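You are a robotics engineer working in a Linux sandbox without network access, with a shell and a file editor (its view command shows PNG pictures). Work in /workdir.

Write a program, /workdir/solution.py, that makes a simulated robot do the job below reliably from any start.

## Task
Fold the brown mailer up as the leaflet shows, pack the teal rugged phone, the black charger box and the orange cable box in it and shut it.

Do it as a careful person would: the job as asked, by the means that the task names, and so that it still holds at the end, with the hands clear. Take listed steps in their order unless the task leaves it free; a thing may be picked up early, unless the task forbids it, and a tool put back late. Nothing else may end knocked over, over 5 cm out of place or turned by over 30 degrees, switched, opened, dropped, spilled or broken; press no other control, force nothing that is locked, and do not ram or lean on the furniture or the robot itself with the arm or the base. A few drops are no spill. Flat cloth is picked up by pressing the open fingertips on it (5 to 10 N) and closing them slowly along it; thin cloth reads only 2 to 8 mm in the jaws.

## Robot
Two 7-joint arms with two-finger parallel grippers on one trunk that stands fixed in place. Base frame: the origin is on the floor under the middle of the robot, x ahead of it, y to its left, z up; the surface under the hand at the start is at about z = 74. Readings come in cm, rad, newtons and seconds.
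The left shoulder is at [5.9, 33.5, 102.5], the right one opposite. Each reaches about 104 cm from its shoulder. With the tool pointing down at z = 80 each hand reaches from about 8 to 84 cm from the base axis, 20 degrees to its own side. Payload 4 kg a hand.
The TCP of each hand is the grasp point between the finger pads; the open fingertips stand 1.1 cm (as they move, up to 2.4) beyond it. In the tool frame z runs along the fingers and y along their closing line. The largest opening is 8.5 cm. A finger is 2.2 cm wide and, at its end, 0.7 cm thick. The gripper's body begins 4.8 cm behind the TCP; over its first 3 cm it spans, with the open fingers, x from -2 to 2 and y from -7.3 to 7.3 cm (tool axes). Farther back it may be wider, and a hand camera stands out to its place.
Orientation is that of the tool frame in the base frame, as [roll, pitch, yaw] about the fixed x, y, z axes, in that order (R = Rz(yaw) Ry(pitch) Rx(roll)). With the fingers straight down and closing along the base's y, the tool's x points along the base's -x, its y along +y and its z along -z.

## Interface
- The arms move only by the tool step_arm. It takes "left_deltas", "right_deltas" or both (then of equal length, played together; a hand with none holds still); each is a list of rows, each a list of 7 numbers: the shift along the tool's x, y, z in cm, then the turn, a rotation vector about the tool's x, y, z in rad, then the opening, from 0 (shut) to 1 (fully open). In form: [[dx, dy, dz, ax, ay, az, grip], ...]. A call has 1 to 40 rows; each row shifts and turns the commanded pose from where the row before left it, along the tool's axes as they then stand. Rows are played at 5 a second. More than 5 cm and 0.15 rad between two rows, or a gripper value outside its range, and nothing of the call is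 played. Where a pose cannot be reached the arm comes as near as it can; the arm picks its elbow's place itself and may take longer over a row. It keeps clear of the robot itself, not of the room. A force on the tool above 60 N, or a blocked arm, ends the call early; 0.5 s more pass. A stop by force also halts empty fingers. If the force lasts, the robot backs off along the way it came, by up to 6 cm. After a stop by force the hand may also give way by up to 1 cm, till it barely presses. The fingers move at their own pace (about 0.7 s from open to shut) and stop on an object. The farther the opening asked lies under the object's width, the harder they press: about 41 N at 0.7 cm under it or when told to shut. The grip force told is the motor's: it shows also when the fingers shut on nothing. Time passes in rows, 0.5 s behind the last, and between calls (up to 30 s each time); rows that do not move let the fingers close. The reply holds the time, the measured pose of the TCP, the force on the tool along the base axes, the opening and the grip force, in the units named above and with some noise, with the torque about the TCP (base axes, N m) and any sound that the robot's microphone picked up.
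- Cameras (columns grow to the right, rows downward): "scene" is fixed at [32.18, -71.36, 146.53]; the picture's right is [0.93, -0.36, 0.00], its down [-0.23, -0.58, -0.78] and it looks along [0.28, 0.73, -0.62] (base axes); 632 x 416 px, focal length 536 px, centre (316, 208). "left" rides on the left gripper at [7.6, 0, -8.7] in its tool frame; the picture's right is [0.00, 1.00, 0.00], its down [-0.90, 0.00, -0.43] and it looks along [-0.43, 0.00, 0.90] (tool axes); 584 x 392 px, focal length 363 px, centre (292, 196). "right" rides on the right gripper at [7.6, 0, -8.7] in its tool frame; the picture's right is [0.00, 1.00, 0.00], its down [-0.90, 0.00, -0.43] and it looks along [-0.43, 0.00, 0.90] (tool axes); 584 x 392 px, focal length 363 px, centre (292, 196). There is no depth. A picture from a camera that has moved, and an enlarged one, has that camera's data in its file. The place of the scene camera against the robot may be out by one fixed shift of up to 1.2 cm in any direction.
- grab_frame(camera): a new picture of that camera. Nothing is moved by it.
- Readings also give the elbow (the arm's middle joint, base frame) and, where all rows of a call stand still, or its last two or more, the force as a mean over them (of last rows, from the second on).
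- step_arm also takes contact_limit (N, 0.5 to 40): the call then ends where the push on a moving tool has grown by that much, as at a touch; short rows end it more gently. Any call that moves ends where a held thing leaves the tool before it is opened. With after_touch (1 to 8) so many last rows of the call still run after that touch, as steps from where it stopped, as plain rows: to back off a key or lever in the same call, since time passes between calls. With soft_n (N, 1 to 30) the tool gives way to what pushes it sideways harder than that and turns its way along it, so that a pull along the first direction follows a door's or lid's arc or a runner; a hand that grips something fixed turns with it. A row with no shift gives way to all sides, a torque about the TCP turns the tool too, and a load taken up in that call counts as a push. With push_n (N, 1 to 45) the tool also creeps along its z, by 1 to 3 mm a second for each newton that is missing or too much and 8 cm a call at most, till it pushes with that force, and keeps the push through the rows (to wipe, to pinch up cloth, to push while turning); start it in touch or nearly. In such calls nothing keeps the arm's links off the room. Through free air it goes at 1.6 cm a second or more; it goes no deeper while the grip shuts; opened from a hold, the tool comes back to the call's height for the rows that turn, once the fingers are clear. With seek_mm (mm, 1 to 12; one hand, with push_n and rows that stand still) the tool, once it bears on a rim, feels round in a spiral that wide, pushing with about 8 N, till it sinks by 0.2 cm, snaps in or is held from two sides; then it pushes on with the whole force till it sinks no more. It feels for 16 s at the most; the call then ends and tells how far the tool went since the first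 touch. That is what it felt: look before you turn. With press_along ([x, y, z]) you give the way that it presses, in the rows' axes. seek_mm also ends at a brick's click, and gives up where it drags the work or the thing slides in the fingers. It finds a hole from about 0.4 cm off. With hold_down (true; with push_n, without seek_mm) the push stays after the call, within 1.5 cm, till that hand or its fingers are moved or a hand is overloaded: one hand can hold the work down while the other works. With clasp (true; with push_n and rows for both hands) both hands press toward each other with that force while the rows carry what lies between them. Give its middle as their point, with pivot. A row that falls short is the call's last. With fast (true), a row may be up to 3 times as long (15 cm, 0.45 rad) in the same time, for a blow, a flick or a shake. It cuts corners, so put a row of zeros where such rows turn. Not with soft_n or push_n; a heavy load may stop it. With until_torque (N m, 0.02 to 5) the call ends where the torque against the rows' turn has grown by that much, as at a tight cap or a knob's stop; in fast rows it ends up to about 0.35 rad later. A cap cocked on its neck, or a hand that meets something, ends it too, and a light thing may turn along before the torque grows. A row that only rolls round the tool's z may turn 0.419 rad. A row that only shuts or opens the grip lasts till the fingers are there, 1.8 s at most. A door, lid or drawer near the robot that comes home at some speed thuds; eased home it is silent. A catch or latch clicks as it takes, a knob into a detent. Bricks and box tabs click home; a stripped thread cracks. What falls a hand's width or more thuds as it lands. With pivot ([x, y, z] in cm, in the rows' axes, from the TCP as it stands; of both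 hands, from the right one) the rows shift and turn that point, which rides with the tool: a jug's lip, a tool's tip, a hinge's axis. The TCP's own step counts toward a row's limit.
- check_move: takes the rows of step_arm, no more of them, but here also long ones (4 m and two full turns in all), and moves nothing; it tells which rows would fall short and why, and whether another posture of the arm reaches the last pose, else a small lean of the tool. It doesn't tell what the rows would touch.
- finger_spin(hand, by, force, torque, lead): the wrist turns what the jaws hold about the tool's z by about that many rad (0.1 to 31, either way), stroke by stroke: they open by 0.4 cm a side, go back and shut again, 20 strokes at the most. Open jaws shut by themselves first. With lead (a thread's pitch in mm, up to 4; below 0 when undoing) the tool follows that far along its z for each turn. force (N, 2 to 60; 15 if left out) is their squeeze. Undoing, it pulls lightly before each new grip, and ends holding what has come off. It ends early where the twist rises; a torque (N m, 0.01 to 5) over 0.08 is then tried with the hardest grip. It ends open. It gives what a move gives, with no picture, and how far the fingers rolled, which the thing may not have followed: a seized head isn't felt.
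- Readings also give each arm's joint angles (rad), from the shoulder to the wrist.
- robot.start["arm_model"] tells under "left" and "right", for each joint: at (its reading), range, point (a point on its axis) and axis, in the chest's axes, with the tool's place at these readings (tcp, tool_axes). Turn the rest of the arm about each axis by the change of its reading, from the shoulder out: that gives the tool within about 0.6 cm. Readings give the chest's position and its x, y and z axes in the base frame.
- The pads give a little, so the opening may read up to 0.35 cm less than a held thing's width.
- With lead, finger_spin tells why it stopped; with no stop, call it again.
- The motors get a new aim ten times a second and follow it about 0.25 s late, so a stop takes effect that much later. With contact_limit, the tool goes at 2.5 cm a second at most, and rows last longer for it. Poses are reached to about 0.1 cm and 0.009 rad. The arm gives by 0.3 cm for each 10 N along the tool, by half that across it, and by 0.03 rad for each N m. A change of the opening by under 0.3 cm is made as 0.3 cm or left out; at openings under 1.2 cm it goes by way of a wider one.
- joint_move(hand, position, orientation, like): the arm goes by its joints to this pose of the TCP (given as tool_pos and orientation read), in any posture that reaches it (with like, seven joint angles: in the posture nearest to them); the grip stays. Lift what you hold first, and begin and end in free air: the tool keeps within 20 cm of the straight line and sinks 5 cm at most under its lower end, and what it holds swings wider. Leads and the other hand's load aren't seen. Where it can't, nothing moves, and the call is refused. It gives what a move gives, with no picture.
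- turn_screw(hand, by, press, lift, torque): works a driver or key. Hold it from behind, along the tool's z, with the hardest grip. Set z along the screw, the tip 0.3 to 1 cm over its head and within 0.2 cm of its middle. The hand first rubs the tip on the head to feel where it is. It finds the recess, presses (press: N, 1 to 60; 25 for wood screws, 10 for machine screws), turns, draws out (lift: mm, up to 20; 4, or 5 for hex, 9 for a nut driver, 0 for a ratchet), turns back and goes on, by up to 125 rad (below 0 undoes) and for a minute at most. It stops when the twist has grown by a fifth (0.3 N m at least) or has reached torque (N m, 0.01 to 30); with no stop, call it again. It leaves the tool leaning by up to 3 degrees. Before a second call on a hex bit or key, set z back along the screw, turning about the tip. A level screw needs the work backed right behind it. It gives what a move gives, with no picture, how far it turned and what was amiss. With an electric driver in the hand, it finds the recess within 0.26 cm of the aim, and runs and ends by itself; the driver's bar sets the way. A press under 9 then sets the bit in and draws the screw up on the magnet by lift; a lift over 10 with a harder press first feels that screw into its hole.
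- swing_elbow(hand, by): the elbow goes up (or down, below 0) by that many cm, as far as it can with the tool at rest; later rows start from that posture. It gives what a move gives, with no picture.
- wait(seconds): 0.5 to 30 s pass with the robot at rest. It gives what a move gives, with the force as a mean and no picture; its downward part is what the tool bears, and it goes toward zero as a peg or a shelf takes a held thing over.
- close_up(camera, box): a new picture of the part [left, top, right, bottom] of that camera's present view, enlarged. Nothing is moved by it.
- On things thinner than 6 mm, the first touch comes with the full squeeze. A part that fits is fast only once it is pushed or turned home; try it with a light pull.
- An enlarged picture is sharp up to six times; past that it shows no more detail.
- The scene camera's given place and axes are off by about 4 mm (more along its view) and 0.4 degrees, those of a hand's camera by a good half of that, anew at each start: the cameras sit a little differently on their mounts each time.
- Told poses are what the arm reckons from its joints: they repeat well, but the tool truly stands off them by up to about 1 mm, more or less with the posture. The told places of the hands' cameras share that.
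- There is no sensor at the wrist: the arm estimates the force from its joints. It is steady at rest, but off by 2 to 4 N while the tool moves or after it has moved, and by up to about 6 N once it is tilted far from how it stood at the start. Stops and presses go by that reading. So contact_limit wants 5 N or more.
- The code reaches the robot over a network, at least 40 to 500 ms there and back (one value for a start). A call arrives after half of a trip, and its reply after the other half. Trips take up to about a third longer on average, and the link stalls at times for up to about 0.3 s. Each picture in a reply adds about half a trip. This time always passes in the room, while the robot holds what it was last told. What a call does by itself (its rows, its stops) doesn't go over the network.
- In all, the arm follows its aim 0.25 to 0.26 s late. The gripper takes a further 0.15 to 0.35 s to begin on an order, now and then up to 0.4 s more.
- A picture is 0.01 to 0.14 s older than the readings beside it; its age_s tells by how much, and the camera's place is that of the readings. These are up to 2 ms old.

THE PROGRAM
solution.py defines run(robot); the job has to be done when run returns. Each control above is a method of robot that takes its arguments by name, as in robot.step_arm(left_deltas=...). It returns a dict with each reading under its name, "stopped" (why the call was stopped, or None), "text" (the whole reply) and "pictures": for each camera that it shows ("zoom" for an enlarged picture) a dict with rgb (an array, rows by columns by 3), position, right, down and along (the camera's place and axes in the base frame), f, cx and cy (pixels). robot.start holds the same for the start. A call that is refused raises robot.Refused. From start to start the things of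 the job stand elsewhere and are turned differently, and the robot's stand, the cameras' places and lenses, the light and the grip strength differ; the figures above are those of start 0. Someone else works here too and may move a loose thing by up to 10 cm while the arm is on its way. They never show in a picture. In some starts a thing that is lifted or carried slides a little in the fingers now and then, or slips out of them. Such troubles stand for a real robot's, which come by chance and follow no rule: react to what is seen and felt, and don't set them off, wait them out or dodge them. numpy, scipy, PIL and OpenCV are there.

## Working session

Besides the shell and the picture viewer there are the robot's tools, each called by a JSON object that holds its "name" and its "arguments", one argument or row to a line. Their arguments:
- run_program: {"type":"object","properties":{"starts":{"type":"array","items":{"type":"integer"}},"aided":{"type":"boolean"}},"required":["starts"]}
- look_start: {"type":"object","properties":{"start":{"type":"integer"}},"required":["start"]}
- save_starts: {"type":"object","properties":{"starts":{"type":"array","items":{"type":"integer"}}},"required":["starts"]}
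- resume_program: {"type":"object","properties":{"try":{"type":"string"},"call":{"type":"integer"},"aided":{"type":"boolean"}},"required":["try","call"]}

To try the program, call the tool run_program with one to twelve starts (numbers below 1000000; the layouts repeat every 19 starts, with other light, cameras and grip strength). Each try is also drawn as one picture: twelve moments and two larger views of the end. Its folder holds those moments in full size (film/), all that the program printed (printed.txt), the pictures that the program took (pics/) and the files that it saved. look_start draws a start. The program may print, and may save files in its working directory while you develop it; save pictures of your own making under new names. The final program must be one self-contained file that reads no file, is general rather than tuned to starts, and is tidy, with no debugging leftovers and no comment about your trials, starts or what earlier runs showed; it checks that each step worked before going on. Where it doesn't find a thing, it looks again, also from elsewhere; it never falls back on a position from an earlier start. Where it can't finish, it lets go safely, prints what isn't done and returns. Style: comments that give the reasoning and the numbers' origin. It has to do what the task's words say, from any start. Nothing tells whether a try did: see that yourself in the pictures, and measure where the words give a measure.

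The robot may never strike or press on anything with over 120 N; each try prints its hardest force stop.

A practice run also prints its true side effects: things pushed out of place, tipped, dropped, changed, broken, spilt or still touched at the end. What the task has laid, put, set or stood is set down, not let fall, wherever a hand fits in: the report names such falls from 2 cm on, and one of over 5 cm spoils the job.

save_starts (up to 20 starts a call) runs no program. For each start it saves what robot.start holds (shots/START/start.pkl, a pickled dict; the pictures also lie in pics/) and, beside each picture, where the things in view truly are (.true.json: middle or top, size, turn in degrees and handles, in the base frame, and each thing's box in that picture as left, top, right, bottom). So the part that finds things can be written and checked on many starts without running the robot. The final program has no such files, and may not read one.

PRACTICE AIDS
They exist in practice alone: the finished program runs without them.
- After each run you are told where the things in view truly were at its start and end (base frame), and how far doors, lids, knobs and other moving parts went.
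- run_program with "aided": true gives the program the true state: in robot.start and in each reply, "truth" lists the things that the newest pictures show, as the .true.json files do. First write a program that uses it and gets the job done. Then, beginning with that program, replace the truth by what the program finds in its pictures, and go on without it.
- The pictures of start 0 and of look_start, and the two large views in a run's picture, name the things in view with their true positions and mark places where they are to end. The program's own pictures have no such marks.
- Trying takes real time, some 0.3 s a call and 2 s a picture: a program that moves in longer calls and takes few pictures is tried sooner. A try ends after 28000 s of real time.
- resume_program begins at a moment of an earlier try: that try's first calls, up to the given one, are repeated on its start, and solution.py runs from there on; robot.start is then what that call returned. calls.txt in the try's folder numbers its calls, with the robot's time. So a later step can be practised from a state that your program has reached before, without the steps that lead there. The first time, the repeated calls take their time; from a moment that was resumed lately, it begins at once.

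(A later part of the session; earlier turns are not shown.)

{"name": "run_program", "arguments": {
  "starts": [0,1,5,7,8,10,11,14,15,16,17,18],
  "aided": true
}}

```text
start 0: the program ran to its end; ended at 512 s after 274 calls; force stops 0; side effects: none; picture: runs/040_start0/film.png
truly, at the start (base frame, cm): brown mailer middle [48.4, 2.3, 74.1], turned -109.0 degrees; teal rugged phone middle [77.9, 25.4, 74.8], turned 133.0 degrees; brown mailer inside top [48.8, 2.2, 74.3], turned -109.0 degrees; black charger box middle [59.0, -28.4, 75.3], turned 136.0 degrees; orange cable box middle [76.9, -34.6, 74.9], turned 169.0 degrees; brown mailer left inner wall middle [54.9, 21.1, 74.1], turned to 0.0 degrees (shut 90.0, open 0.0); brown mailer left wall top middle [53.8, 17.9, 74.1], turned to -0.0 degrees (shut 90.0, open 0.0); brown mailer left outer wall middle [52.7, 14.6, 74.1], turned to -0.0 degrees (shut 90.0, open 0.0); brown mailer left front ear middle [43.9, 16.7, 74.1], turned to -0.0 degrees (shut 90.0, open 0.0); brown mailer left back ear middle [60.8, 10.9, 74.1], turned to 0.0 degrees (shut 90.0, open 0.0); brown mailer right inner wall middle [41.9, -16.5, 74.1], turned to 0.0 degrees (shut 90.0, open 0.0); brown mailer right back ear middle [52.9, -12.0, 74.1], turned to -0.0 degrees (shut 90.0, open 0.0); brown mailer right wall top middle [43.0, -13.3, 74.1], turned to 0.0 degrees (shut 90.0, open 0.0); brown mailer right outer wall middle [44.1, -10.0, 74.1], turned to -0.0 degrees (shut 90.0, open 0.0); brown mailer front wall middle [39.9, 5.3, 74.1], turned to 0.0 degrees (shut 90.0, open 0.0); brown mailer right lid wing middle [61.8, -14.0, 74.1], turned to 0.0 degrees (shut 90.0, open 0.0)
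truly, at the end (base frame, cm): brown mailer middle [51.7, 1.8, 74.1], turned -90.0 degrees; teal rugged phone middle [51.1, 1.9, 75.1], turned 179.0 degrees; brown mailer inside top [52.1, 1.8, 74.3], turned -90.0 degrees; black charger box middle [59.0, -28.4, 75.3], turned 136.0 degrees; orange cable box middle [76.9, -34.6, 74.9], turned 169.0 degrees; brown mailer left lid wing middle [57.9, 12.9, 86.3], turned to 0.9 degrees (shut 90.0, open 0.0); brown mailer right lid wing middle [58.0, -9.2, 86.3], turned to 0.0 degrees (shut 90.0, open 0.0); brown mailer left wall top middle [51.7, 11.4, 80.5], turned to 80.9 degrees (shut 90.0, open 0.0); brown mailer right wall top middle [51.7, -7.7, 80.5], turned to 81.1 degrees (shut 90.0, open 0.0); blue narrow plug middle [53.2, 45.3, 74.4], turned -90.0 degrees; brown mailer left outer wall middle [51.7, 11.7, 77.3], turned to 89.6 degrees (shut 90.0, open 0.0); brown mailer right outer wall middle [51.7, -8.0, 77.3], turned to 89.6 degrees (shut 90.0, open 0.0); brown mailer left inner wall middle [51.7, 11.0, 77.5], turned to 98.4 degrees (shut 90.0, open 0.0); brown mailer left back ear middle [55.0, 11.3, 77.2], turned to 89.5 degrees (shut 90.0, open 0.0); brown mailer left front ear middle [48.4, 11.4, 77.2], turned to 89.5 degrees (shut 90.0, open 0.0); blue usb cable middle [45.1, 47.5, 74.2]
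truly, parts that move: brown mailer left inner wall turns from 90 (shut) to 0 (open) degrees: 0 at the start, 0 to 109.2 on the way, 98.4 at the end; brown mailer left wall top turns from 90 (shut) to 0 (open) degrees: -0 at the start, -0.1 to 98.3 on the way, 80.9 at the end; brown mailer left outer wall turns from 90 (shut) to 0 (open) degrees: -0 at the start, -0.1 to 89.9 on the way, 89.6 at the end; brown mailer left front ear turns from 90 (shut) to 0 (open) degrees: -0 at the start, -30.7 to 158.5 on the way, 89.5 at the end; brown mailer left back ear turns from 90 (shut) to 0 (open) degrees: 0 at the start, -27.8 to 157.4 on the way, 89.5 at the end; brown mailer right inner wall turns from 90 (shut) to 0 (open) degrees: 0 at the start, 0 to 108.6 on the way, 98.2 at the end; brown mailer right back ear turns from 90 (shut) to 0 (open) degrees: -0 at the start, -28.5 to 155.3 on the way, 89.5 at the end; brown mailer right wall top turns from 90 (shut) to 0 (open) degrees: 0 at the start, -0.2 to 98.5 on the way, 81.1 at the end
Stopped: the teal rugged phone was not found. Not done: packing the teal rugged phone, packing the black charger box, pa

start 1: the program ran to its end; ended at 842 s after 424 calls; force stops 0; side effects: none; picture: runs/040_start1/film.png
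truly, at the start (base frame, cm): brown mailer middle [49.4, -5.8, 74.1], turned -114.0 degrees; teal rugged phone middle [68.6, 33.0, 74.8], turned -16.0 degrees; brown mailer inside top [49.7, -6.0, 74.3], turned -114.0 degrees; black charger box middle [59.5, -36.5, 75.3], turned 8.0 degrees; orange cable box middle [70.3, -32.5, 74.9], turned 138.0 degrees; brown mailer right back ear middle [52.7, -20.5, 74.1], turned to 0.0 degrees (shut 90.0, open 0.0); brown mailer right lid wing middle [61.5, -23.1, 74.1], turned to 0.0 degrees (shut 90.0, open 0.0); brown mailer right inner wall middle [41.4, -24.0, 74.1], turned to 0.0 degrees (shut 90.0, open 0.0); brown mailer right wall top middle [42.8, -20.9, 74.1], turned to 0.0 degrees (shut 90.0, open 0.0); powerbank middle [57.0, -57.0, 75.5], turned -90.0 degrees; powerbank lid middle [46.0, -55.0, 75.2], turned -87.0 degrees; brown mailer right outer wall middle [44.2, -17.7, 74.1], turned to -0.0 degrees (shut 90.0, open 0.0); brown mailer left front ear middle [46.1, 8.9, 74.1], turned to -0.0 degrees (shut 90.0, open 0.0); cell clamp middle [57.0, -58.7, 75.5], turned -90.0 degrees; green cell middle [58.4, -58.7, 75.1], turned -90.0 degrees; brown mailer left wall top middle [56.0, 9.3, 74.1], turned to 0.0 degrees (shut 90.0, open 0.0)
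truly, at the end (base frame, cm): brown mailer right wall top middle [52.6, -9.6, 80.5], turned to 81.1 degrees (shut 90.0, open 0.0); brown mailer left wall top middle [51.4, 9.4, 80.5], turned to 81.4 degrees (shut 90.0, open 0.0); brown mailer right outer wall middle [52.6, -9.9, 77.3], turned to 89.6 degrees (shut 90.0, open 0.0); brown mailer right lid wing middle [52.6, -8.8, 77.9], turned to 89.7 degrees (shut 90.0, open 0.0); brown mailer right inner wall middle [52.5, -9.2, 77.5], turned to 98.2 degrees (shut 90.0, open 0.0); brown mailer left outer wall middle [51.4, 9.8, 77.3], turned to 89.6 degrees (shut 90.0, open 0.0); brown mailer left lid wing middle [51.6, 8.6, 77.9], turned to 89.1 degrees (shut 90.0, open 0.0); brown mailer left inner wall middle [51.4, 9.0, 77.5], turned to 97.8 degrees (shut 90.0, open 0.0); blue narrow plug middle [53.2, 50.3, 74.4], turned -90.0 degrees; powerbank middle [57.0, -57.0, 75.5], turned -90.0 degrees; blue usb cable middle [45.1, 52.5, 74.2]; blue wide plug middle [53.2, 54.7, 74.4], turned -90.0 degrees; brown mailer lid middle [52.1, -0.1, 80.2], turned to 91.5 degrees (shut 90.0, open 0.0); black cased phone middle [72.6, 52.5, 79.7], turned -90.0 degrees; powerbank lid middle [46.0, -55.0, 75.2], turned -87.0 degrees; cell clamp middle [57.0, -58.7, 75.5], turned -90.0 degrees
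truly, parts that move: brown mailer right back ear turns from 90 (shut) to 0 (open) degrees: 0 at the start, -30 to 154.6 on the way, 89.5 at the end; brown mailer right lid wing turns from 90 (shut) to 0 (open) degrees: 0 at the start, 0 to 155.4 on the way, 89.7 at the end; brown mailer right inner wall turns from 90 (shut) to 0 (open) degrees: 0 at the start, 0 to 109.4 on the way, 98.2 at the end; brown mailer right wall top turns from 90 (shut) to 0 (open) degrees: 0 at the start, -0.3 to 98.2 on the way, 81.1 at the end; brown mailer right outer wall turns from 90 (shut) to 0 (open) degrees: -0 at the start, -0.1 to 90 on the way, 89.6 at the end; brown mailer left front ear turns from 90 (shut) to 0 (open) degrees: -0 at the start, -27.9 to 161 on the way, 89.5 at the end; brown mailer left wall top turns from 90 (shut) to 0 (open) degrees: 0 at the start, -0.1 to 98.4 on the way, 81.4 at the end; brown mailer left inner wall turns from 90 (shut) to 0 (open) degrees: 0 at the start, 0 to 109.6 on the way, 97.8 at the end

start 5: the program ran to its end; ended at 913 s after 427 calls; force stops 0; side effects: none; picture: runs/040_start5/film.png
truly, at the start (base frame, cm): brown mailer middle [56.8, -4.0, 74.1], turned -19.0 degrees; teal rugged phone middle [71.0, 39.4, 74.8], turned -7.0 degrees; brown mailer inside top [56.9, -3.6, 74.3], turned -19.0 degrees; black charger box middle [43.0, -28.7, 75.3], turned -146.0 degrees; orange cable box middle [68.9, -30.6, 74.9], turned 180.0 degrees; brown mailer left lid wing middle [52.1, 16.6, 74.1], turned to 0.0 degrees (shut 90.0, open 0.0); brown mailer front wall middle [53.9, -12.6, 74.1], turned to 0.0 degrees (shut 90.0, open 0.0); brown mailer left back ear middle [48.1, 8.3, 74.1],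 turned to 0.0 degrees (shut 90.0, open 0.0); brown mailer lid middle [62.5, 13.0, 74.1], turned to -0.0 degrees (shut 90.0, open 0.0); brown mailer tuck flap middle [65.2, 21.1, 74.1], turned to -0.0 degrees (shut 90.0, open 0.0); brown mailer left front ear middle [42.4, -8.6, 74.1], turned to -0.0 degrees (shut 90.0, open 0.0); brown mailer right front ear middle [65.4, -16.3, 74.1], turned to -0.0 degrees (shut 90.0, open 0.0); brown mailer back wall middle [59.7, 4.6, 74.1], turned to -0.0 degrees (shut 90.0, open 0.0); brown mailer left outer wall middle [44.5, 0.2, 74.1], turned to -0.0 degrees (shut 90.0, open 0.0); brown mailer left wall top middle [41.1, 1.3, 74.1], turned to 0.0 degrees (shut 90.0, open 0.0); brown mailer left inner wall middle [37.9, 2.4, 74.1], turned to 0.0 degrees (shut 90.0, open 0.0)
truly, at the end (base frame, cm): brown mailer middle [68.0, 2.7, 74.1], turned -76.0 degrees; black charger box middle [65.4, 5.1, 77.2], turned 102.0 degrees; orange cable box middle [66.8, -0.5, 76.8], turned -77.0 degrees; brown mailer left lid wing middle [65.6, 11.1, 81.7], turned to 89.5 degrees (shut 90.0, open 0.0); brown mailer left wall top middle [65.7, 12.0, 80.5], turned to 82.4 degrees (shut 90.0, open 0.0); blue narrow plug middle [53.2, 50.3, 74.4], turned -90.0 degrees; brown mailer left outer wall middle [65.6, 12.3, 77.3], turned to 89.6 degrees (shut 90.0, open 0.0); brown mailer right lid wing middle [69.7, -5.8, 81.7], turned to 89.5 degrees (shut 90.0, open 0.0); brown mailer left inner wall middle [65.8, 11.6, 77.4], turned to 96.9 degrees (shut 90.0, open 0.0); brown mailer right wall top middle [70.2, -6.5, 80.5], turned to 82.4 degrees (shut 90.0, open 0.0); brown mailer tuck flap middle [61.5, 1.1, 86.7], turned to 34.5 degrees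 (shut 90.0, open 0.0); black cased phone middle [72.6, 52.5, 79.7], turned -90.0 degrees; brown mailer right outer wall middle [70.3, -6.9, 77.3], turned to 89.6 degrees (shut 90.0, open 0.0); blue wide plug middle [53.2, 54.7, 74.4], turned -90.0 degrees; brown mailer right inner wall middle [70.1, -6.2, 77.4], turned to 96.9 degrees (shut 90.0, open 0.0); blue usb cable middle [45.1, 52.5, 74.2]
truly, parts that move: brown mailer left lid wing turns from 90 (shut) to 0 (open) degrees: 0 at the start, -0.4 to 155.1 on the way, 89.5 at the end; brown mailer front wall turns from 90 (shut) to 0 (open) degrees: 0 at the start, 0 to 146.9 on the way, 90.8 at the end; brown mailer left back ear turns from 90 (shut) to 0 (open) degrees: 0 at the start, -26.9 to 157.2 on the way, 89.5 at the end; brown mailer lid turns from 90 (shut) to 0 (open) degrees: -0 at the start, -5 to 89.9 on the way, 55.6 at the end; brown mailer tuck flap turns from 90 (shut) to 0 (open) degrees: -0 at the start, -0.9 to 69.5 on the way, 34.5 at the end; brown mailer left front ear turns from 90 (shut) to 0 (open) degrees: -0 at the start, -27.9 to 158.6 on the way, 89.5 at the end; brown mailer right front ear turns from 90 (shut) to 0 (open) degrees: -0 at the start, -27.9 to 164.5 on the way, 89.5 at the end; brown mailer back wall turns from 90 (shut) to 0 (open) degrees: -0 at the start, -0 to 147.3 on the way, 91.2 at the end
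Stopped: shutting the lid did not work. Not done: shutting the lid.

start 7: the program ran to its end; ended at 820 s after 428 calls; force stops 0; side effects: none; picture: runs/040_start7/film.png
truly, at the start (base frame, cm): brown mailer middle [42.7, -8.1, 74.1], turned -71.0 degrees; teal rugged phone middle [41.2, 28.7, 74.8], turned 176.0 degrees; brown mailer inside top [43.1, -7.9, 74.3], turned -71.0 degrees; black charger box middle [45.3, -39.8, 75.3], turned -149.0 degrees; orange cable box middle [69.4, -39.6, 74.9], turned 149.0 degrees; brown mailer right inner wall middle [49.2, -26.9, 74.1], turned to 0.0 degrees (shut 90.0, open 0.0); brown mailer right wall top middle [48.0, -23.7, 74.1], turned to 0.0 degrees (shut 90.0, open 0.0); brown mailer right outer wall middle [46.9, -20.4, 74.1], turned to -0.0 degrees (shut 90.0, open 0.0); brown mailer right front ear middle [38.2, -22.4, 74.1], turned to -0.0 degrees (shut 90.0, open 0.0); brown mailer left back ear middle [47.2, 6.3, 74.1], turned to 0.0 degrees (shut 90.0, open 0.0); brown mailer right back ear middle [55.1, -16.6, 74.1], turned to -0.0 degrees (shut 90.0, open 0.0); brown mailer left wall top middle [37.3, 7.5, 74.1], turned to -0.0 degrees (shut 90.0, open 0.0); brown mailer left inner wall middle [36.2, 10.8, 74.1], turned to 0.0 degrees (shut 90.0, open 0.0); brown mailer left outer wall middle [38.5, 4.2, 74.1], turned to -0.0 degrees (shut 90.0, open 0.0); brown mailer left lid wing middle [56.1, 8.2, 74.1], turned to 0.0 degrees (shut 90.0, open 0.0); brown mailer back wall middle [51.3, -5.1, 74.1], turned to -0.0 degrees (shut 90.0, open 0.0)
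truly, at the end (base frame, cm): teal rugged phone middle [66.0, -3.0, 75.1], turned -4.0 degrees; black charger box middle [66.5, 0.0, 77.2], turned 86.0 degrees; orange cable box middle [66.5, -6.1, 76.8], turned -93.0 degrees; black cased phone middle [62.6, 42.5, 79.7], turned -90.0 degrees; brown mailer left lid wing middle [68.7, 6.1, 81.6], turned to 88.3 degrees (shut 90.0, open 0.0); brown mailer right lid wing middle [67.7, -11.4, 81.6], turned to 89.0 degrees (shut 90.0, open 0.0); brown mailer left wall top middle [69.0, 6.8, 80.5], turned to 81.9 degrees (shut 90.0, open 0.0); brown mailer right wall top middle [67.9, -12.2, 80.5], turned to 83.1 degrees (shut 90.0, open 0.0); blue narrow plug middle [43.2, 40.3, 74.4], turned -90.0 degrees; brown mailer tuck flap middle [61.9, -2.3, 87.0], turned to 25.6 degrees (shut 90.0, open 0.0); white cased phone middle [62.6, 51.5, 79.7], turned -90.0 degrees; brown mailer left outer wall middle [69.1, 7.2, 77.3], turned to 89.6 degrees (shut 90.0, open 0.0); brown mailer right outer wall middle [67.9, -12.5, 77.3], turned to 89.6 degrees (shut 90.0, open 0.0); brown mailer left inner wall middle [69.0, 6.5, 77.4], turned to 97.4 degrees (shut 90.0, open 0.0); brown mailer right inner wall middle [68.0, -11.8, 77.4], turned to 96.2 degrees (shut 90.0, open 0.0); blue wide plug middle [43.2, 44.7, 74.4], turned -90.0 degrees
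truly, parts that move: brown mailer right inner wall turns from 90 (shut) to 0 (open) degrees: 0 at the start, 0 to 101.6 on the way, 96.2 at the end; brown mailer right wall top turns from 90 (shut) to 0 (open) degrees: 0 at the start, -0.1 to 98.6 on the way, 83.1 at the end; brown mailer right outer wall turns from 90 (shut) to 0 (open) degrees: -0 at the start, -0.1 to 90.4 on the way, 89.6 at the end; brown mailer right front ear turns from 90 (shut) to 0 (open) degrees: -0 at the start, -34.5 to 162.1 on the way, 89.5 at the end; brown mailer left back ear turns from 90 (shut) to 0 (open) degrees: 0 at the start, -29.5 to 158.9 on the way, 89.5 at the end; brown mailer right back ear turns from 90 (shut) to 0 (open) degrees: -0 at the start, -27.8 to 157.5 on the way, 89.5 at the end; brown mailer left wall top turns from 90 (shut) to 0 (open) degrees: -0 at the start, -0.2 to 98.2 on the way, 81.9 at the end; brown mailer left inner wall turns from 90 (shut) to 0 (open) degrees: 0 at the start, 0 to 110.1 on the way, 97.4 at the end
Stopped: shutting the lid did not work. Not done: shutting the lid.

start 8: the program ran to its end; ended at 696 s after 367 calls; force stops 0; side effects: none; picture: runs/040_start8/film.png
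truly, at the start (base frame, cm): brown mailer middle [40.3, 2.3, 74.1], turned -84.0 degrees; teal rugged phone middle [67.1, 31.0, 74.8], turned 102.0 degrees; brown mailer inside top [40.7, 2.4, 74.3], turned -84.0 degrees; black charger box middle [60.1, -19.8, 75.3], turned 25.0 degrees; orange cable box middle [55.7, -29.5, 74.9], turned -41.0 degrees; brown mailer right inner wall middle [42.4, -17.5, 74.1], turned to 0.0 degrees (shut 90.0, open 0.0); brown mailer left back ear middle [48.0, 15.3, 74.1], turned to 0.0 degrees (shut 90.0, open 0.0); brown mailer left lid wing middle [57.2, 15.1, 74.1], turned to 0.0 degrees (shut 90.0, open 0.0); brown mailer right wall top middle [42.0, -14.1, 74.1], turned to 0.0 degrees (shut 90.0, open 0.0); brown mailer right back ear middle [50.4, -8.8, 74.1], turned to -0.0 degrees (shut 90.0, open 0.0); brown mailer right lid wing middle [59.4, -6.9, 74.1], turned to 0.0 degrees (shut 90.0, open 0.0); brown mailer left wall top middle [38.7, 18.7, 74.1], turned to 0.0 degrees (shut 90.0, open 0.0); brown mailer left outer wall middle [39.0, 15.2, 74.1], turned to -0.0 degrees (shut 90.0, open 0.0); brown mailer left inner wall middle [38.3, 22.1, 74.1], turned to 0.0 degrees (shut 90.0, open 0.0); brown mailer right outer wall middle [41.7, -10.6, 74.1], turned to -0.0 degrees (shut 90.0, open 0.0); brown mailer back wall middle [49.4, 3.2, 74.1], turned to -0.0 degrees (shut 90.0, open 0.0)
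truly, at the end (base frame, cm): brown mailer right wall top middle [49.4, -7.2, 80.5], turned to 81.3 degrees (shut 90.0, open 0.0); brown mailer left wall top middle [49.3, 11.8, 80.5], turned to 81.6 degrees (shut 90.0, open 0.0); brown mailer right outer wall middle [49.4, -7.6, 77.3], turned to 89.6 degrees (shut 90.0, open 0.0); brown mailer left outer wall middle [49.3, 12.1, 77.3], turned to 89.6 degrees (shut 90.0, open 0.0); brown mailer right inner wall middle [49.4, -6.9, 77.5], turned to 97.9 degrees (shut 90.0, open 0.0); brown mailer left lid wing middle [49.4, 11.0, 77.9], turned to 89.1 degrees (shut 90.0, open 0.0); brown mailer left inner wall middle [49.3, 11.4, 77.5], turned to 97.7 degrees (shut 90.0, open 0.0); blue narrow plug middle [48.2, 50.3, 74.4], turned -90.0 degrees; blue wide plug middle [48.2, 54.7, 74.4], turned -90.0 degrees; black cased phone middle [67.6, 52.5, 79.7], turned -90.0 degrees; blue usb cable middle [40.1, 52.5, 74.2]; brown mailer lid middle [49.4, 2.3, 80.2], turned to 91.5 degrees (shut 90.0, open 0.0); powerbank middle [52.0, -57.0, 75.5], turned -90.0 degrees; powerbank lid middle [41.0, -55.0, 75.2], turned -87.0 degrees; yellow narrow plug middle [48.2, 60.1, 74.4], turned -90.0 degrees; brown mailer back wall middle [55.2, 2.3, 77.3], turned to 90.8 degrees (shut 90.0, open 0.0)
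truly, parts that move: brown mailer right inner wall turns from 90 (shut) to 0 (open) degrees: 0 at the start, 0 to 107 on the way, 97.9 at the end; brown mailer left back ear turns from 90 (shut) to 0 (open) degrees: 0 at the start, -27.7 to 158.7 on the way, 89.5 at the end; brown mailer left lid wing turns from 90 (shut) to 0 (open) degrees: 0 at the start, -0.8 to 154.8 on the way, 89.1 at the end; brown mailer right wall top turns from 90 (shut) to 0 (open) degrees: 0 at the start, -0.2 to 98.2 on the way, 81.3 at the end; brown mailer right back ear turns from 90 (shut) to 0 (open) degrees: -0 at the start, -30.8 to 156.9 on the way, 89.5 at the end; brown mailer right lid wing turns from 90 (shut) to 0 (open) degrees: 0 at the start, 0 to 155.2 on the way, 89.2 at the end; brown mailer left wall top turns from 90 (shut) to 0 (open) degrees: 0 at the start, -0.2 to 97.9 on the way, 81.6 at the end; brown mailer left outer wall turns from 90 (shut) to 0 (open) degrees: -0 at the start, -0.1 to 90.4 on the way, 89.6 at the end

start 10: the program ran to its end; ended at 820 s after 358 calls; force stops 0; side effects: none; picture: runs/040_start10/film.png
truly, at the start (base frame, cm): brown mailer middle [52.5, 14.4, 74.1], turned 150.0 degrees; teal rugged phone middle [65.9, 36.0, 74.8], turned 46.0 degrees; brown mailer inside top [52.3, 14.1, 74.3], turned 150.0 degrees; black charger box middle [69.8, -15.9, 75.3], turned -175.0 degrees; orange cable box middle [43.6, -23.2, 74.9], turned -140.0 degrees; brown mailer left lid wing middle [53.1, -6.7, 74.1], turned to 0.0 degrees (shut 90.0, open 0.0); brown mailer right front ear middle [46.5, 28.2, 74.1], turned to -0.0 degrees (shut 90.0, open 0.0); brown mailer front wall middle [57.0, 22.2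, 74.1], turned to 0.0 degrees (shut 90.0, open 0.0); brown mailer tuck flap middle [39.3, -8.5, 74.1], turned to -0.0 degrees (shut 90.0, open 0.0); brown mailer left back ear middle [58.6, 0.6, 74.1], turned to 0.0 degrees (shut 90.0, open 0.0); brown mailer lid middle [43.6, -1.1, 74.1], turned to -0.0 degrees (shut 90.0, open 0.0); brown mailer right outer wall middle [41.3, 20.9, 74.1], turned to -0.0 degrees (shut 90.0, open 0.0); blue narrow plug middle [48.2, 50.3, 74.4], turned -90.0 degrees; black cased phone middle [67.6, 52.5, 79.7], turned -90.0 degrees; brown mailer right wall top middle [38.3, 22.7, 74.1], turned to 0.0 degrees (shut 90.0, open 0.0); brown mailer right inner wall middle [35.3, 24.4, 74.1], turned to 0.0 degrees (shut 90.0, open 0.0)
truly, at the end (base frame, cm): brown mailer right wall top middle [47.8, -1.9, 80.5], turned to 81.3 degrees (shut 90.0, open 0.0); blue narrow plug middle [48.2, 50.3, 74.4], turned -90.0 degrees; brown mailer left wall top middle [47.5, 17.1, 80.5], turned to 81.6 degrees (shut 90.0, open 0.0); brown mailer right outer wall middle [47.8, -2.3, 77.3], turned to 89.6 degrees (shut 90.0, open 0.0); brown mailer right lid wing middle [47.9, -1.1, 77.9], turned to 89.9 degrees (shut 90.0, open 0.0); brown mailer right inner wall middle [47.8, -1.6, 77.5], turned to 97.9 degrees (shut 90.0, open 0.0); blue wide plug middle [48.2, 54.7, 74.4], turned -90.0 degrees; blue usb cable middle [40.1, 52.5, 74.2]; brown mailer left outer wall middle [47.5, 17.4, 77.3], turned to 89.6 degrees (shut 90.0, open 0.0); brown mailer left inner wall middle [47.5, 16.7, 77.4], turned to 97.7 degrees (shut 90.0, open 0.0); brown mailer left lid wing middle [47.6, 16.3, 77.9], turned to 90.4 degrees (shut 90.0, open 0.0); black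 cased phone middle [67.6, 52.5, 79.7], turned -90.0 degrees; yellow narrow plug middle [48.2, 60.1, 74.4], turned -90.0 degrees; brown mailer lid middle [47.7, 7.6, 80.2], turned to 91.5 degrees (shut 90.0, open 0.0); yellow usb cable middle [40.1, 62.3, 74.2]; yellow wide plug middle [48.2, 64.5, 74.4], turned -90.0 degrees
truly, parts that move: brown mailer left lid wing turns from 90 (shut) to 0 (open) degrees: 0 at the start, -0.7 to 155.7 on the way, 90.4 at the end; brown mailer right front ear turns from 90 (shut) to 0 (open) degrees: -0 at the start, -30.4 to 164.5 on the way, 89.5 at the end; brown mailer front wall turns from 90 (shut) to 0 (open) degrees: 0 at the start, -0.4 to 147.6 on the way, 89.4 at the end; brown mailer tuck flap turns from 90 (shut) to 0 (open) degrees: -0 at the start, -1.1 to 108.7 on the way, 88.1 at the end; brown mailer left back ear turns from 90 (shut) to 0 (open) degrees: 0 at the start, -27.4 to 157.3 on the way, 89.5 at the end; brown mailer lid turns from 90 (shut) to 0 (open) degrees: -0 at the start, -5.3 to 91.5 on the way, 91.5 at the end; brown mailer right outer wall turns from 90 (shut) to 0 (open) degrees: -0 at the start, -0.1 to 90 on the way, 89.6 at the end; brown mailer right wall top turns from 90 (shut) to 0 (open) degrees: 0 at the start, -0.1 to 98.1 on the way, 81.3 at the end

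start 11: the program ran to its end; ended at 734 s after 371 calls; force stops 0; side effects: none; picture: runs/040_start11/film.png
truly, at the start (base frame, cm): brown mailer middle [42.1, -6.5, 74.1], turned -112.0 degrees; teal rugged phone middle [58.3, 23.7, 74.8], turned -68.0 degrees; brown mailer inside top [42.5, -6.6, 74.3], turned -112.0 degrees; black charger box middle [45.4, -41.9, 75.3], turned 58.0 degrees; orange cable box middle [58.8, -32.8, 74.9], turned 110.0 degrees; brown mailer right lid wing middle [54.6, -23.5, 74.1], turned to 0.0 degrees (shut 90.0, open 0.0); brown mailer left front ear middle [38.5, 8.1, 74.1], turned to -0.0 degrees (shut 90.0, open 0.0); brown mailer right back ear middle [45.8, -21.1, 74.1], turned to -0.0 degrees (shut 90.0, open 0.0); brown mailer front wall middle [33.8, -3.1, 74.1], turned to 0.0 degrees (shut 90.0, open 0.0); brown mailer left outer wall middle [47.1, 5.6, 74.1], turned to -0.0 degrees (shut 90.0, open 0.0); brown mailer left wall top middle [48.4, 8.8, 74.1], turned to -0.0 degrees (shut 90.0, open 0.0); brown mailer right inner wall middle [34.6, -24.9, 74.1], turned to 0.0 degrees (shut 90.0, open 0.0); brown mailer left inner wall middle [49.7, 12.0, 74.1], turned to 0.0 degrees (shut 90.0, open 0.0); brown mailer right wall top middle [35.9, -21.7, 74.1], turned to 0.0 degrees (shut 90.0, open 0.0); brown mailer right outer wall middle [37.2, -18.5, 74.1], turned to -0.0 degrees (shut 90.0, open 0.0); brown mailer lid middle [58.7, -13.3, 74.1], turned to -0.0 degrees (shut 90.0, open 0.0)
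truly, at the end (base frame, cm): brown mailer left wall top middle [47.8, 5.3, 80.5], turned to 81.4 degrees (shut 90.0, open 0.0); brown mailer right wall top middle [47.1, -13.7, 80.5], turned to 82.6 degrees (shut 90.0, open 0.0); black cased phone middle [62.6, 42.5, 79.7], turned -90.0 degrees; blue narrow plug middle [43.2, 40.3, 74.4], turned -90.0 degrees; brown mailer left outer wall middle [47.8, 5.6, 77.3], turned to 89.6 degrees (shut 90.0, open 0.0); brown mailer left lid wing middle [47.9, 4.5, 77.9], turned to 89.7 degrees (shut 90.0, open 0.0); brown mailer left inner wall middle [47.8, 4.9, 77.5], turned to 97.8 degrees (shut 90.0, open 0.0); brown mailer right outer wall middle [47.1, -14.1, 77.3], turned to 89.6 degrees (shut 90.0, open 0.0); brown mailer right inner wall middle [47.1, -13.4, 77.4], turned to 96.7 degrees (shut 90.0, open 0.0); blue wide plug middle [43.2, 44.7, 74.4], turned -90.0 degrees; blue usb cable middle [35.1, 42.5, 74.2]; brown mailer lid middle [47.5, -4.2, 80.2], turned to 91.5 degrees (shut 90.0, open 0.0); white cased phone middle [62.6, 51.5, 79.7], turned -90.0 degrees; yellow narrow plug middle [43.2, 50.1, 74.4], turned -90.0 degrees; brown mailer back wall middle [53.3, -4.5, 77.3], turned to 90.8 degrees (shut 90.0, open 0.0); brown mailer front wall middle [41.5, -4.0, 77.3], turned to 89.3 degrees (shut 90.0, open 0.0)
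truly, parts that move: brown mailer right lid wing turns from 90 (shut) to 0 (open) degrees: 0 at the start, 0 to 155.5 on the way, 89.6 at the end; brown mailer left front ear turns from 90 (shut) to 0 (open) degrees: -0 at the start, -28.3 to 160.4 on the way, 89.5 at the end; brown mailer right back ear turns from 90 (shut) to 0 (open) degrees: -0 at the start, -27.6 to 158.8 on the way, 89.5 at the end; brown mailer front wall turns from 90 (shut) to 0 (open) degrees: 0 at the start, 0 to 147.2 on the way, 89.3 at the end; brown mailer left outer wall turns from 90 (shut) to 0 (open) degrees: -0 at the start, -0.1 to 90 on the way, 89.6 at the end; brown mailer left wall top turns from 90 (shut) to 0 (open) degrees: -0 at the start, -0.2 to 98.2 on the way, 81.4 at the end; brown mailer right inner wall turns from 90 (shut) to 0 (open) degrees: 0 at the start, 0 to 109.9 on the way, 96.7 at the end; brown mailer left inner wall turns from 90 (shut) to 0 (open) degrees: 0 at the start, 0 to 110.7 on the way, 97.8 at the end

start 14: the program ran to its end; ended at 750 s after 327 calls; force stops 0; side effects: none; picture: runs/040_start14/film.png
truly, at the start (base frame, cm): brown mailer middle [48.8, -16.0, 74.1], turned -87.0 degrees; teal rugged phone middle [63.7, 30.4, 74.8], turned -93.0 degrees; brown mailer inside top [49.2, -15.9, 74.3], turned -87.0 degrees; black charger box middle [36.1, -42.6, 75.3], turned 18.0 degrees; orange cable box middle [62.0, -43.0, 74.9], turned 86.0 degrees; brown mailer left front ear middle [39.2, -4.4, 74.1], turned to -0.0 degrees (shut 90.0, open 0.0); brown mailer left wall top middle [47.9, 0.5, 74.1], turned to -0.0 degrees (shut 90.0, open 0.0); brown mailer left outer wall middle [48.1, -3.0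, 74.1], turned to -0.0 degrees (shut 90.0, open 0.0); brown mailer left inner wall middle [47.7, 3.9, 74.1], turned to 0.0 degrees (shut 90.0, open 0.0); brown mailer right inner wall middle [49.9, -35.8, 74.1], turned to 0.0 degrees (shut 90.0, open 0.0); brown mailer right wall top middle [49.7, -32.4, 74.1], turned to 0.0 degrees (shut 90.0, open 0.0); brown mailer right outer wall middle [49.5, -28.9, 74.1], turned to -0.0 degrees (shut 90.0, open 0.0); brown mailer front wall middle [39.8, -16.5, 74.1], turned to 0.0 degrees (shut 90.0, open 0.0); brown mailer right front ear middle [40.6, -28.6, 74.1], turned to -0.0 degrees (shut 90.0, open 0.0); brown mailer right back ear middle [58.4, -27.5, 74.1], turned to 0.0 degrees (shut 90.0, open 0.0); brown mailer left back ear middle [57.0, -3.3, 74.1], turned to 0.0 degrees (shut 90.0, open 0.0)
truly, at the end (base frame, cm): brown mailer left wall top middle [50.1, 7.9, 80.5], turned to 81.8 degrees (shut 90.0, open 0.0); blue narrow plug middle [48.2, 40.3, 74.4], turned -90.0 degrees; brown mailer right wall top middle [49.6, -11.1, 80.5], turned to 81.2 degrees (shut 90.0, open 0.0); brown mailer left outer wall middle [50.1, 8.3, 77.3], turned to 89.6 degrees (shut 90.0, open 0.0); blue wide plug middle [48.2, 44.7, 74.4], turned -90.0 degrees; brown mailer right outer wall middle [49.6, -11.4, 77.3], turned to 89.6 degrees (shut 90.0, open 0.0); black cased phone middle [67.6, 42.5, 79.7], turned -90.0 degrees; brown mailer left inner wall middle [50.1, 7.5, 77.4], turned to 97.5 degrees (shut 90.0, open 0.0); brown mailer right lid wing middle [49.7, -10.3, 77.9], turned to 90.0 degrees (shut 90.0, open 0.0); brown mailer right inner wall middle [49.6, -10.7, 77.5], turned to 98.0 degrees (shut 90.0, open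 0.0); blue usb cable middle [40.1, 42.5, 74.2]; yellow narrow plug middle [48.2, 50.1, 74.4], turned -90.0 degrees; white cased phone middle [67.6, 51.5, 79.7], turned -90.0 degrees; brown mailer lid middle [49.9, -1.6, 80.2], turned to 91.5 degrees (shut 90.0, open 0.0); yellow usb cable middle [40.1, 52.3, 74.2]; yellow wide plug middle [48.2, 54.5, 74.4], turned -90.0 degrees
truly, parts that move: brown mailer left front ear turns from 90 (shut) to 0 (open) degrees: -0 at the start, -27.9 to 161.6 on the way, 89.5 at the end; brown mailer left wall top turns from 90 (shut) to 0 (open) degrees: -0 at the start, -0.2 to 98.6 on the way, 81.8 at the end; brown mailer left outer wall turns from 90 (shut) to 0 (open) degrees: -0 at the start, -0.1 to 90 on the way, 89.6 at the end; brown mailer left inner wall turns from 90 (shut) to 0 (open) degrees: 0 at the start, -0.3 to 108.7 on the way, 97.5 at the end; brown mailer right inner wall turns from 90 (shut) to 0 (open) degrees: 0 at the start, 0 to 109.1 on the way, 98 at the end; brown mailer right wall top turns from 90 (shut) to 0 (open) degrees: 0 at the start, -0.3 to 98.2 on the way, 81.2 at the end; brown mailer right outer wall turns from 90 (shut) to 0 (open) degrees: -0 at the start, -0.1 to 90.4 on the way, 89.6 at the end; brown mailer front wall turns from 90 (shut) to 0 (open) degrees: 0 at the start, 0 to 146.9 on the way, 89.3 at the end

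start 15: the program ran to its end; ended at 765 s after 388 calls; force stops 0; side effects: none; picture: runs/040_start15/film.png
truly, at the start (base frame, cm): brown mailer middle [50.4, -9.8, 74.1], turned -80.0 degrees; teal rugged phone middle [71.5, 22.2, 74.8], turned 55.0 degrees; brown mailer inside top [50.8, -9.7, 74.3], turned -80.0 degrees; black charger box middle [63.6, -29.6, 75.3], turned 8.0 degrees; orange cable box middle [41.5, -34.6, 74.9], turned 26.0 degrees; brown mailer left back ear middle [57.1, 3.6, 74.1], turned to 0.0 degrees (shut 90.0, open 0.0); brown mailer left wall top middle [47.6, 6.4, 74.1], turned to 0.0 degrees (shut 90.0, open 0.0); brown mailer left inner wall middle [47.1, 9.8, 74.1], turned to 0.0 degrees (shut 90.0, open 0.0); brown mailer left outer wall middle [48.2, 3.0, 74.1], turned to -0.0 degrees (shut 90.0, open 0.0); brown mailer right inner wall middle [53.7, -29.4, 74.1], turned to 0.0 degrees (shut 90.0, open 0.0); brown mailer left lid wing middle [66.3, 4.1, 74.1], turned to 0.0 degrees (shut 90.0, open 0.0); brown mailer right wall top middle [53.1, -26.1, 74.1], turned to 0.0 degrees (shut 90.0, open 0.0); brown mailer left front ear middle [39.6, 0.7, 74.1], turned to -0.0 degrees (shut 90.0, open 0.0); brown mailer back wall middle [59.3, -8.3, 74.1], turned to -0.0 degrees (shut 90.0, open 0.0); brown mailer right front ear middle [43.6, -23.2, 74.1], turned to -0.0 degrees (shut 90.0, open 0.0); brown mailer right outer wall middle [52.5, -22.6, 74.1], turned to -0.0 degrees (shut 90.0, open 0.0)
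truly, at the end (base frame, cm): brown mailer middle [57.0, -24.1, 74.1], turned -92.0 degrees; black charger box middle [56.1, -22.2, 77.2], turned -90.0 degrees; orange cable box middle [56.2, -27.7, 76.8], turned -91.0 degrees; brown mailer tuck flap middle [53.1, -24.0, 89.9], turned to -44.3 degrees (shut 90.0, open 0.0); brown mailer lid middle [58.3, -24.2, 83.8], turned to 54.6 degrees (shut 90.0, open 0.0); brown mailer left lid wing middle [57.2, -15.4, 81.9], turned to 88.3 degrees (shut 90.0, open 0.0); brown mailer left wall top middle [57.4, -14.6, 80.5], turned to 81.6 degrees (shut 90.0, open 0.0); brown mailer right lid wing middle [56.5, -32.9, 81.9], turned to 89.2 degrees (shut 90.0, open 0.0); brown mailer left outer wall middle [57.4, -14.3, 77.3], turned to 89.6 degrees (shut 90.0, open 0.0); brown mailer back wall middle [62.9, -24.4, 77.3], turned to 89.9 degrees (shut 90.0, open 0.0); brown mailer front wall middle [51.1, -23.9, 77.3], turned to 90.4 degrees (shut 90.0, open 0.0); brown mailer right wall top middle [56.6, -33.7, 80.5], turned to 82.2 degrees (shut 90.0, open 0.0); brown mailer right inner wall middle [56.6, -33.3, 77.4], turned to 97.1 degrees (shut 90.0, open 0.0); brown mailer right outer wall middle [56.6, -34.0, 77.3], turned to 89.6 degrees (shut 90.0, open 0.0); brown mailer right front ear middle [53.4, -33.5, 77.1], turned to 89.5 degrees (shut 90.0, open 0.0); powerbank middle [57.0, -67.0, 75.5], turned -90.0 degrees
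truly, parts that move: brown mailer left back ear turns from 90 (shut) to 0 (open) degrees: 0 at the start, -28.4 to 156 on the way, 89.5 at the end; brown mailer left wall top turns from 90 (shut) to 0 (open) degrees: 0 at the start, 0 to 98.1 on the way, 81.6 at the end; brown mailer left inner wall turns from 90 (shut) to 0 (open) degrees: 0 at the start, 0 to 110.8 on the way, 97.7 at the end; brown mailer left outer wall turns from 90 (shut) to 0 (open) degrees: -0 at the start, -0.1 to 90.4 on the way, 89.6 at the end; brown mailer right inner wall turns from 90 (shut) to 0 (open) degrees: 0 at the start, 0 to 108 on the way, 97.1 at the end; brown mailer left lid wing turns from 90 (shut) to 0 (open) degrees: 0 at the start, 0 to 154.1 on the way, 88.3 at the end; brown mailer right wall top turns from 90 (shut) to 0 (open) degrees: 0 at the start, -0.2 to 98.3 on the way, 82.2 at the end; brown mailer left front ear turns from 90 (shut) to 0 (open) degrees: -0 at the start, -27.9 to 160.9 on the way, 89.5 at the end
Stopped: shutting the lid did not work. Not done: shutting the lid.

start 16: the program ran to its end; ended at 813 s after 342 calls; force stops 0; side effects: none; picture: runs/040_start16/film.png
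truly, at the start (base frame, cm): brown mailer middle [41.4, 8.6, 74.1], turned -98.0 degrees; teal rugged phone middle [56.2, 34.4, 74.8], turned -107.0 degrees; brown mailer inside top [41.8, 8.5, 74.3], turned -98.0 degrees; black charger box middle [65.7, -16.9, 75.3], turned -84.0 degrees; orange cable box middle [37.8, -25.9, 74.9], turned 179.0 degrees; brown mailer left back ear middle [51.9, 19.4, 74.1], turned to 0.0 degrees (shut 90.0, open 0.0); brown mailer left wall top middle [43.6, 24.9, 74.1], turned to 0.0 degrees (shut 90.0, open 0.0); brown mailer left outer wall middle [43.1, 21.4, 74.1], turned to -0.0 degrees (shut 90.0, open 0.0); brown mailer left inner wall middle [44.1, 28.3, 74.1], turned to 0.0 degrees (shut 90.0, open 0.0); brown mailer left lid wing middle [60.7, 17.1, 74.1], turned to 0.0 degrees (shut 90.0, open 0.0); brown mailer back wall middle [50.4, 7.4, 74.1], turned to -0.0 degrees (shut 90.0, open 0.0); brown mailer left front ear middle [34.2, 21.8, 74.1], turned to -0.0 degrees (shut 90.0, open 0.0); brown mailer right back ear middle [48.7, -4.6, 74.1], turned to -0.0 degrees (shut 90.0, open 0.0); brown mailer right inner wall middle [38.8, -11.2, 74.1], turned to 0.0 degrees (shut 90.0, open 0.0); brown mailer right lid wing middle [57.8, -4.8, 74.1], turned to 0.0 degrees (shut 90.0, open 0.0); brown mailer right wall top middle [39.2, -7.8, 74.1], turned to 0.0 degrees (shut 90.0, open 0.0)
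truly, at the end (base frame, cm): brown mailer middle [50.0, 5.2, 74.1], turned -90.0 degrees; brown mailer left wall top middle [50.0, 14.7, 80.5], turned to 81.9 degrees (shut 90.0, open 0.0); brown mailer right wall top middle [50.0, -4.3, 80.5], turned to 80.8 degrees (shut 90.0, open 0.0); black cased phone middle [62.6, 52.5, 79.7], turned -90.0 degrees; brown mailer left outer wall middle [50.0, 15.1, 77.3], turned to 89.6 degrees (shut 90.0, open 0.0); blue narrow plug middle [43.2, 50.3, 74.4], turned -90.0 degrees; brown mailer right outer wall middle [50.0, -4.6, 77.3], turned to 89.6 degrees (shut 90.0, open 0.0); brown mailer left lid wing middle [50.1, 13.9, 77.9], turned to 89.1 degrees (shut 90.0, open 0.0); brown mailer left inner wall middle [50.0, 14.3, 77.4], turned to 97.4 degrees (shut 90.0, open 0.0); brown mailer right lid wing middle [50.1, -3.5, 77.9], turned to 89.1 degrees (shut 90.0, open 0.0); brown mailer right inner wall middle [50.0, -3.9, 77.5], turned to 98.4 degrees (shut 90.0, open 0.0); blue wide plug middle [43.2, 54.7, 74.4], turned -90.0 degrees; blue usb cable middle [35.1, 52.5, 74.2]; white cased phone middle [62.6, 61.5, 79.7], turned -90.0 degrees; brown mailer lid middle [50.1, 5.2, 80.2], turned to 91.5 degrees (shut 90.0, open 0.0); yellow narrow plug middle [43.2, 60.1, 74.4], turned -90.0 degrees
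truly, parts that move: brown mailer left back ear turns from 90 (shut) to 0 (open) degrees: 0 at the start, -28.9 to 156.6 on the way, 89.5 at the end; brown mailer left wall top turns from 90 (shut) to 0 (open) degrees: 0 at the start, -0.1 to 98.3 on the way, 81.9 at the end; brown mailer left outer wall turns from 90 (shut) to 0 (open) degrees: -0 at the start, -0.1 to 90.4 on the way, 89.6 at the end; brown mailer left inner wall turns from 90 (shut) to 0 (open) degrees: 0 at the start, 0 to 110.1 on the way, 97.4 at the end; brown mailer left lid wing turns from 90 (shut) to 0 (open) degrees: 0 at the start, -0.6 to 152.9 on the way, 89.1 at the end; brown mailer back wall turns from 90 (shut) to 0 (open) degrees: -0 at the start, -0.1 to 148.4 on the way, 90.8 at the end; brown mailer left front ear turns from 90 (shut) to 0 (open) degrees: -0 at the start, -27.9 to 163.2 on the way, 89.5 at the end; brown mailer right back ear turns from 90 (shut) to 0 (open) degrees: -0 at the start, -29.9 to 157.4 on the way, 89.5 at the end

start 17: the program ran to its end; ended at 595 s after 292 calls; force stops 0; side effects: none; picture: runs/040_start17/film.png
truly, at the start (base frame, cm): brown mailer middle [42.5, -5.8, 74.1], turned -86.0 degrees; teal rugged phone middle [55.8, 17.8, 74.8], turned 27.0 degrees; brown mailer inside top [42.9, -5.8, 74.3], turned -86.0 degrees; black charger box middle [63.3, -24.7, 75.3], turned 176.0 degrees; orange cable box middle [49.5, -37.5, 74.9], turned 96.0 degrees; brown mailer left wall top middle [41.3, 10.7, 74.1], turned to -0.0 degrees (shut 90.0, open 0.0); brown mailer left outer wall middle [41.5, 7.2, 74.1], turned to -0.0 degrees (shut 90.0, open 0.0); brown mailer left inner wall middle [41.0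, 14.1, 74.1], turned to 0.0 degrees (shut 90.0, open 0.0); brown mailer right inner wall middle [44.0, -25.6, 74.1], turned to 0.0 degrees (shut 90.0, open 0.0); brown mailer left back ear middle [50.5, 7.0, 74.1], turned to 0.0 degrees (shut 90.0, open 0.0); brown mailer right wall top middle [43.8, -22.2, 74.1], turned to 0.0 degrees (shut 90.0, open 0.0); brown mailer right outer wall middle [43.5, -18.7, 74.1], turned to -0.0 degrees (shut 90.0, open 0.0); brown mailer left front ear middle [32.7, 5.6, 74.1], turned to -0.0 degrees (shut 90.0, open 0.0); brown mailer right back ear middle [52.3, -17.2, 74.1], turned to -0.0 degrees (shut 90.0, open 0.0); brown mailer left lid wing middle [59.6, 6.6, 74.1], turned to 0.0 degrees (shut 90.0, open 0.0); brown mailer right front ear middle [34.5, -18.5, 74.1], turned to -0.0 degrees (shut 90.0, open 0.0)
truly, at the end (base frame, cm): brown mailer middle [47.7, -2.9, 74.1], turned -87.0 degrees; teal rugged phone middle [56.5, 18.1, 74.8], turned 23.0 degrees; brown mailer inside top [48.1, -2.9, 74.3], turned -87.0 degrees; black charger box middle [63.3, -24.7, 75.3], turned 176.0 degrees; orange cable box middle [49.5, -37.5, 74.9], turned 96.0 degrees; brown mailer left lid wing middle [53.3, 8.4, 86.3], turned to 0.9 degrees (shut 90.0, open 0.0); brown mailer right lid wing middle [54.0, -13.6, 86.3], turned to 9.4 degrees (shut 90.0, open 0.0); brown mailer right wall top middle [48.4, -16.8, 79.4], turned to 27.5 degrees (shut 90.0, open 0.0); brown mailer right inner wall middle [48.3, -14.0, 81.0], turned to 77.0 degrees (shut 90.0, open 0.0); brown mailer left wall top middle [47.3, 6.6, 80.5], turned to 81.1 degrees (shut 90.0, open 0.0); blue narrow plug middle [43.2, 40.3, 74.4], turned -90.0 degrees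; black cased phone middle [62.6, 42.5, 79.7], turned -90.0 degrees; brown mailer right outer wall middle [48.3, -14.7, 76.6], turned to 51.0 degrees (shut 90.0, open 0.0); brown mailer left outer wall middle [47.3, 6.9, 77.3], turned to 89.6 degrees (shut 90.0, open 0.0); brown mailer left back ear middle [50.6, 6.7, 77.2], turned to 89.5 degrees (shut 90.0, open 0.0); brown mailer tuck flap middle [54.1, -2.6, 94.7], turned to 0.0 degrees (shut 90.0, open 0.0)
truly, parts that move: brown mailer left wall top turns from 90 (shut) to 0 (open) degrees: -0 at the start, -0.1 to 97.6 on the way, 81.1 at the end; brown mailer left outer wall turns from 90 (shut) to 0 (open) degrees: -0 at the start, -0.1 to 90 on the way, 89.6 at the end; brown mailer left inner wall turns from 90 (shut) to 0 (open) degrees: 0 at the start, 0 to 110 on the way, 98.1 at the end; brown mailer right inner wall turns from 90 (shut) to 0 (open) degrees: 0 at the start, -0.1 to 138.8 on the way, 77 at the end; brown mailer left back ear turns from 90 (shut) to 0 (open) degrees: 0 at the start, -29.1 to 157.3 on the way, 89.5 at the end; brown mailer right wall top turns from 90 (shut) to 0 (open) degrees: 0 at the start, -0.2 to 58.1 on the way, 27.5 at the end; brown mailer right outer wall turns from 90 (shut) to 0 (open) degrees: -0 at the start, -0.1 to 90.5 on the way, 51 at the end; brown mailer left front ear turns from 90 (shut) to 0 (open) degrees: -0 at the start, -33.8 to 159.6 on the way, 89.5 at the end
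Stopped: locking the right wall did not work. Not done: locking the right wall, packing the teal rugged phone, packing t

start 18: the program ran to its end; ended at 837 s after 377 calls; force stops 0; side effects: none; picture: runs/040_start18/film.png
truly, at the start (base frame, cm): brown mailer middle [35.4, 1.9, 74.1], turned -77.0 degrees; teal rugged phone middle [60.3, 32.4, 74.8], turned 148.0 degrees; brown mailer inside top [35.8, 1.9, 74.3], turned -77.0 degrees; black charger box middle [62.4, -15.3, 75.3], turned 9.0 degrees; orange cable box middle [41.7, -25.7, 74.9], turned -85.0 degrees; brown mailer right back ear middle [46.8, -7.9, 74.1], turned to -0.0 degrees (shut 90.0, open 0.0); brown mailer right inner wall middle [39.9, -17.5, 74.1], turned to 0.0 degrees (shut 90.0, open 0.0); brown mailer right wall top middle [39.1, -14.2, 74.1], turned to 0.0 degrees (shut 90.0, open 0.0); brown mailer right lid wing middle [55.4, -4.8, 74.1], turned to 0.0 degrees (shut 90.0, open 0.0); brown mailer right outer wall middle [38.3, -10.8, 74.1], turned to -0.0 degrees (shut 90.0, open 0.0); brown mailer left lid wing middle [50.4, 16.7, 74.1], turned to 0.0 degrees (shut 90.0, open 0.0); brown mailer lid middle [52.9, 5.9, 74.1], turned to -0.0 degrees (shut 90.0, open 0.0); brown mailer left back ear middle [41.3, 15.7, 74.1], turned to 0.0 degrees (shut 90.0, open 0.0); brown mailer tuck flap middle [61.2, 7.8, 74.1], turned to 0.0 degrees (shut 90.0, open 0.0); brown mailer back wall middle [44.2, 3.9, 74.1], turned to -0.0 degrees (shut 90.0, open 0.0); brown mailer right front ear middle [29.4, -12.0, 74.1], turned to -0.0 degrees (shut 90.0, open 0.0)
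truly, at the end (base frame, cm): brown mailer middle [54.7, 3.8, 74.1], turned -88.0 degrees; teal rugged phone middle [53.0, 4.0, 75.1], turned -178.0 degrees; black charger box middle [53.8, 6.9, 77.2], turned 92.0 degrees; orange cable box middle [54.1, 0.6, 76.8], turned 92.0 degrees; brown mailer left lid wing middle [57.6, 12.7, 86.2], turned to 89.4 degrees (shut 90.0, open 0.0); brown mailer right lid wing middle [58.2, -4.8, 86.2], turned to 88.9 degrees (shut 90.0, open 0.0); brown mailer right wall top middle [55.0, -5.7, 80.5], turned to 80.9 degrees (shut 90.0, open 0.0); brown mailer left wall top middle [54.3, 13.3, 80.5], turned to 80.9 degrees (shut 90.0, open 0.0); black cased phone middle [62.6, 52.5, 79.7], turned -90.0 degrees; brown mailer right outer wall middle [55.0, -6.0, 77.3], turned to 89.6 degrees (shut 90.0, open 0.0); brown mailer left outer wall middle [54.3, 13.7, 77.3], turned to 89.6 degrees (shut 90.0, open 0.0); brown mailer right front ear middle [51.7, -5.8, 77.2], turned to 89.5 degrees (shut 90.0, open 0.0); brown mailer right inner wall middle [55.0, -5.3, 77.5], turned to 98.3 degrees (shut 90.0, open 0.0); brown mailer tuck flap middle [58.8, 4.0, 94.4], turned to 26.4 degrees (shut 90.0, open 0.0); brown mailer left inner wall middle [54.4, 13.0, 77.5], turned to 98.4 degrees (shut 90.0, open 0.0); brown mailer left front ear middle [51.1, 13.2, 77.2], turned to 89.5 degrees (shut 90.0, open 0.0)
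truly, parts that move: brown mailer right back ear turns from 90 (shut) to 0 (open) degrees: -0 at the start, -31.3 to 156.8 on the way, 89.5 at the end; brown mailer right inner wall turns from 90 (shut) to 0 (open) degrees: 0 at the start, 0 to 109 on the way, 98.3 at the end; brown mailer right wall top turns from 90 (shut) to 0 (open) degrees: 0 at the start, -0.2 to 98.8 on the way, 80.9 at the end; brown mailer right lid wing turns from 90 (shut) to 0 (open) degrees: 0 at the start, 0 to 153.5 on the way, 88.9 at the end; brown mailer right outer wall turns from 90 (shut) to 0 (open) degrees: -0 at the start, -0.1 to 89.9 on the way, 89.6 at the end; brown mailer left lid wing turns from 90 (shut) to 0 (open) degrees: 0 at the start, -0.4 to 154.2 on the way, 89.4 at the end; brown mailer lid turns from 90 (shut) to 0 (open) degrees: -0 at the start, -3 to 10.4 on the way, 0.6 at the end; brown mailer left back ear turns from 90 (shut) to 0 (open) degrees: 0 at the start, -27.8 to 157.3 on the way, 89.5 at the end
Stopped: bending the flap did not work. Not done: bending the flap, shutting the lid.
```

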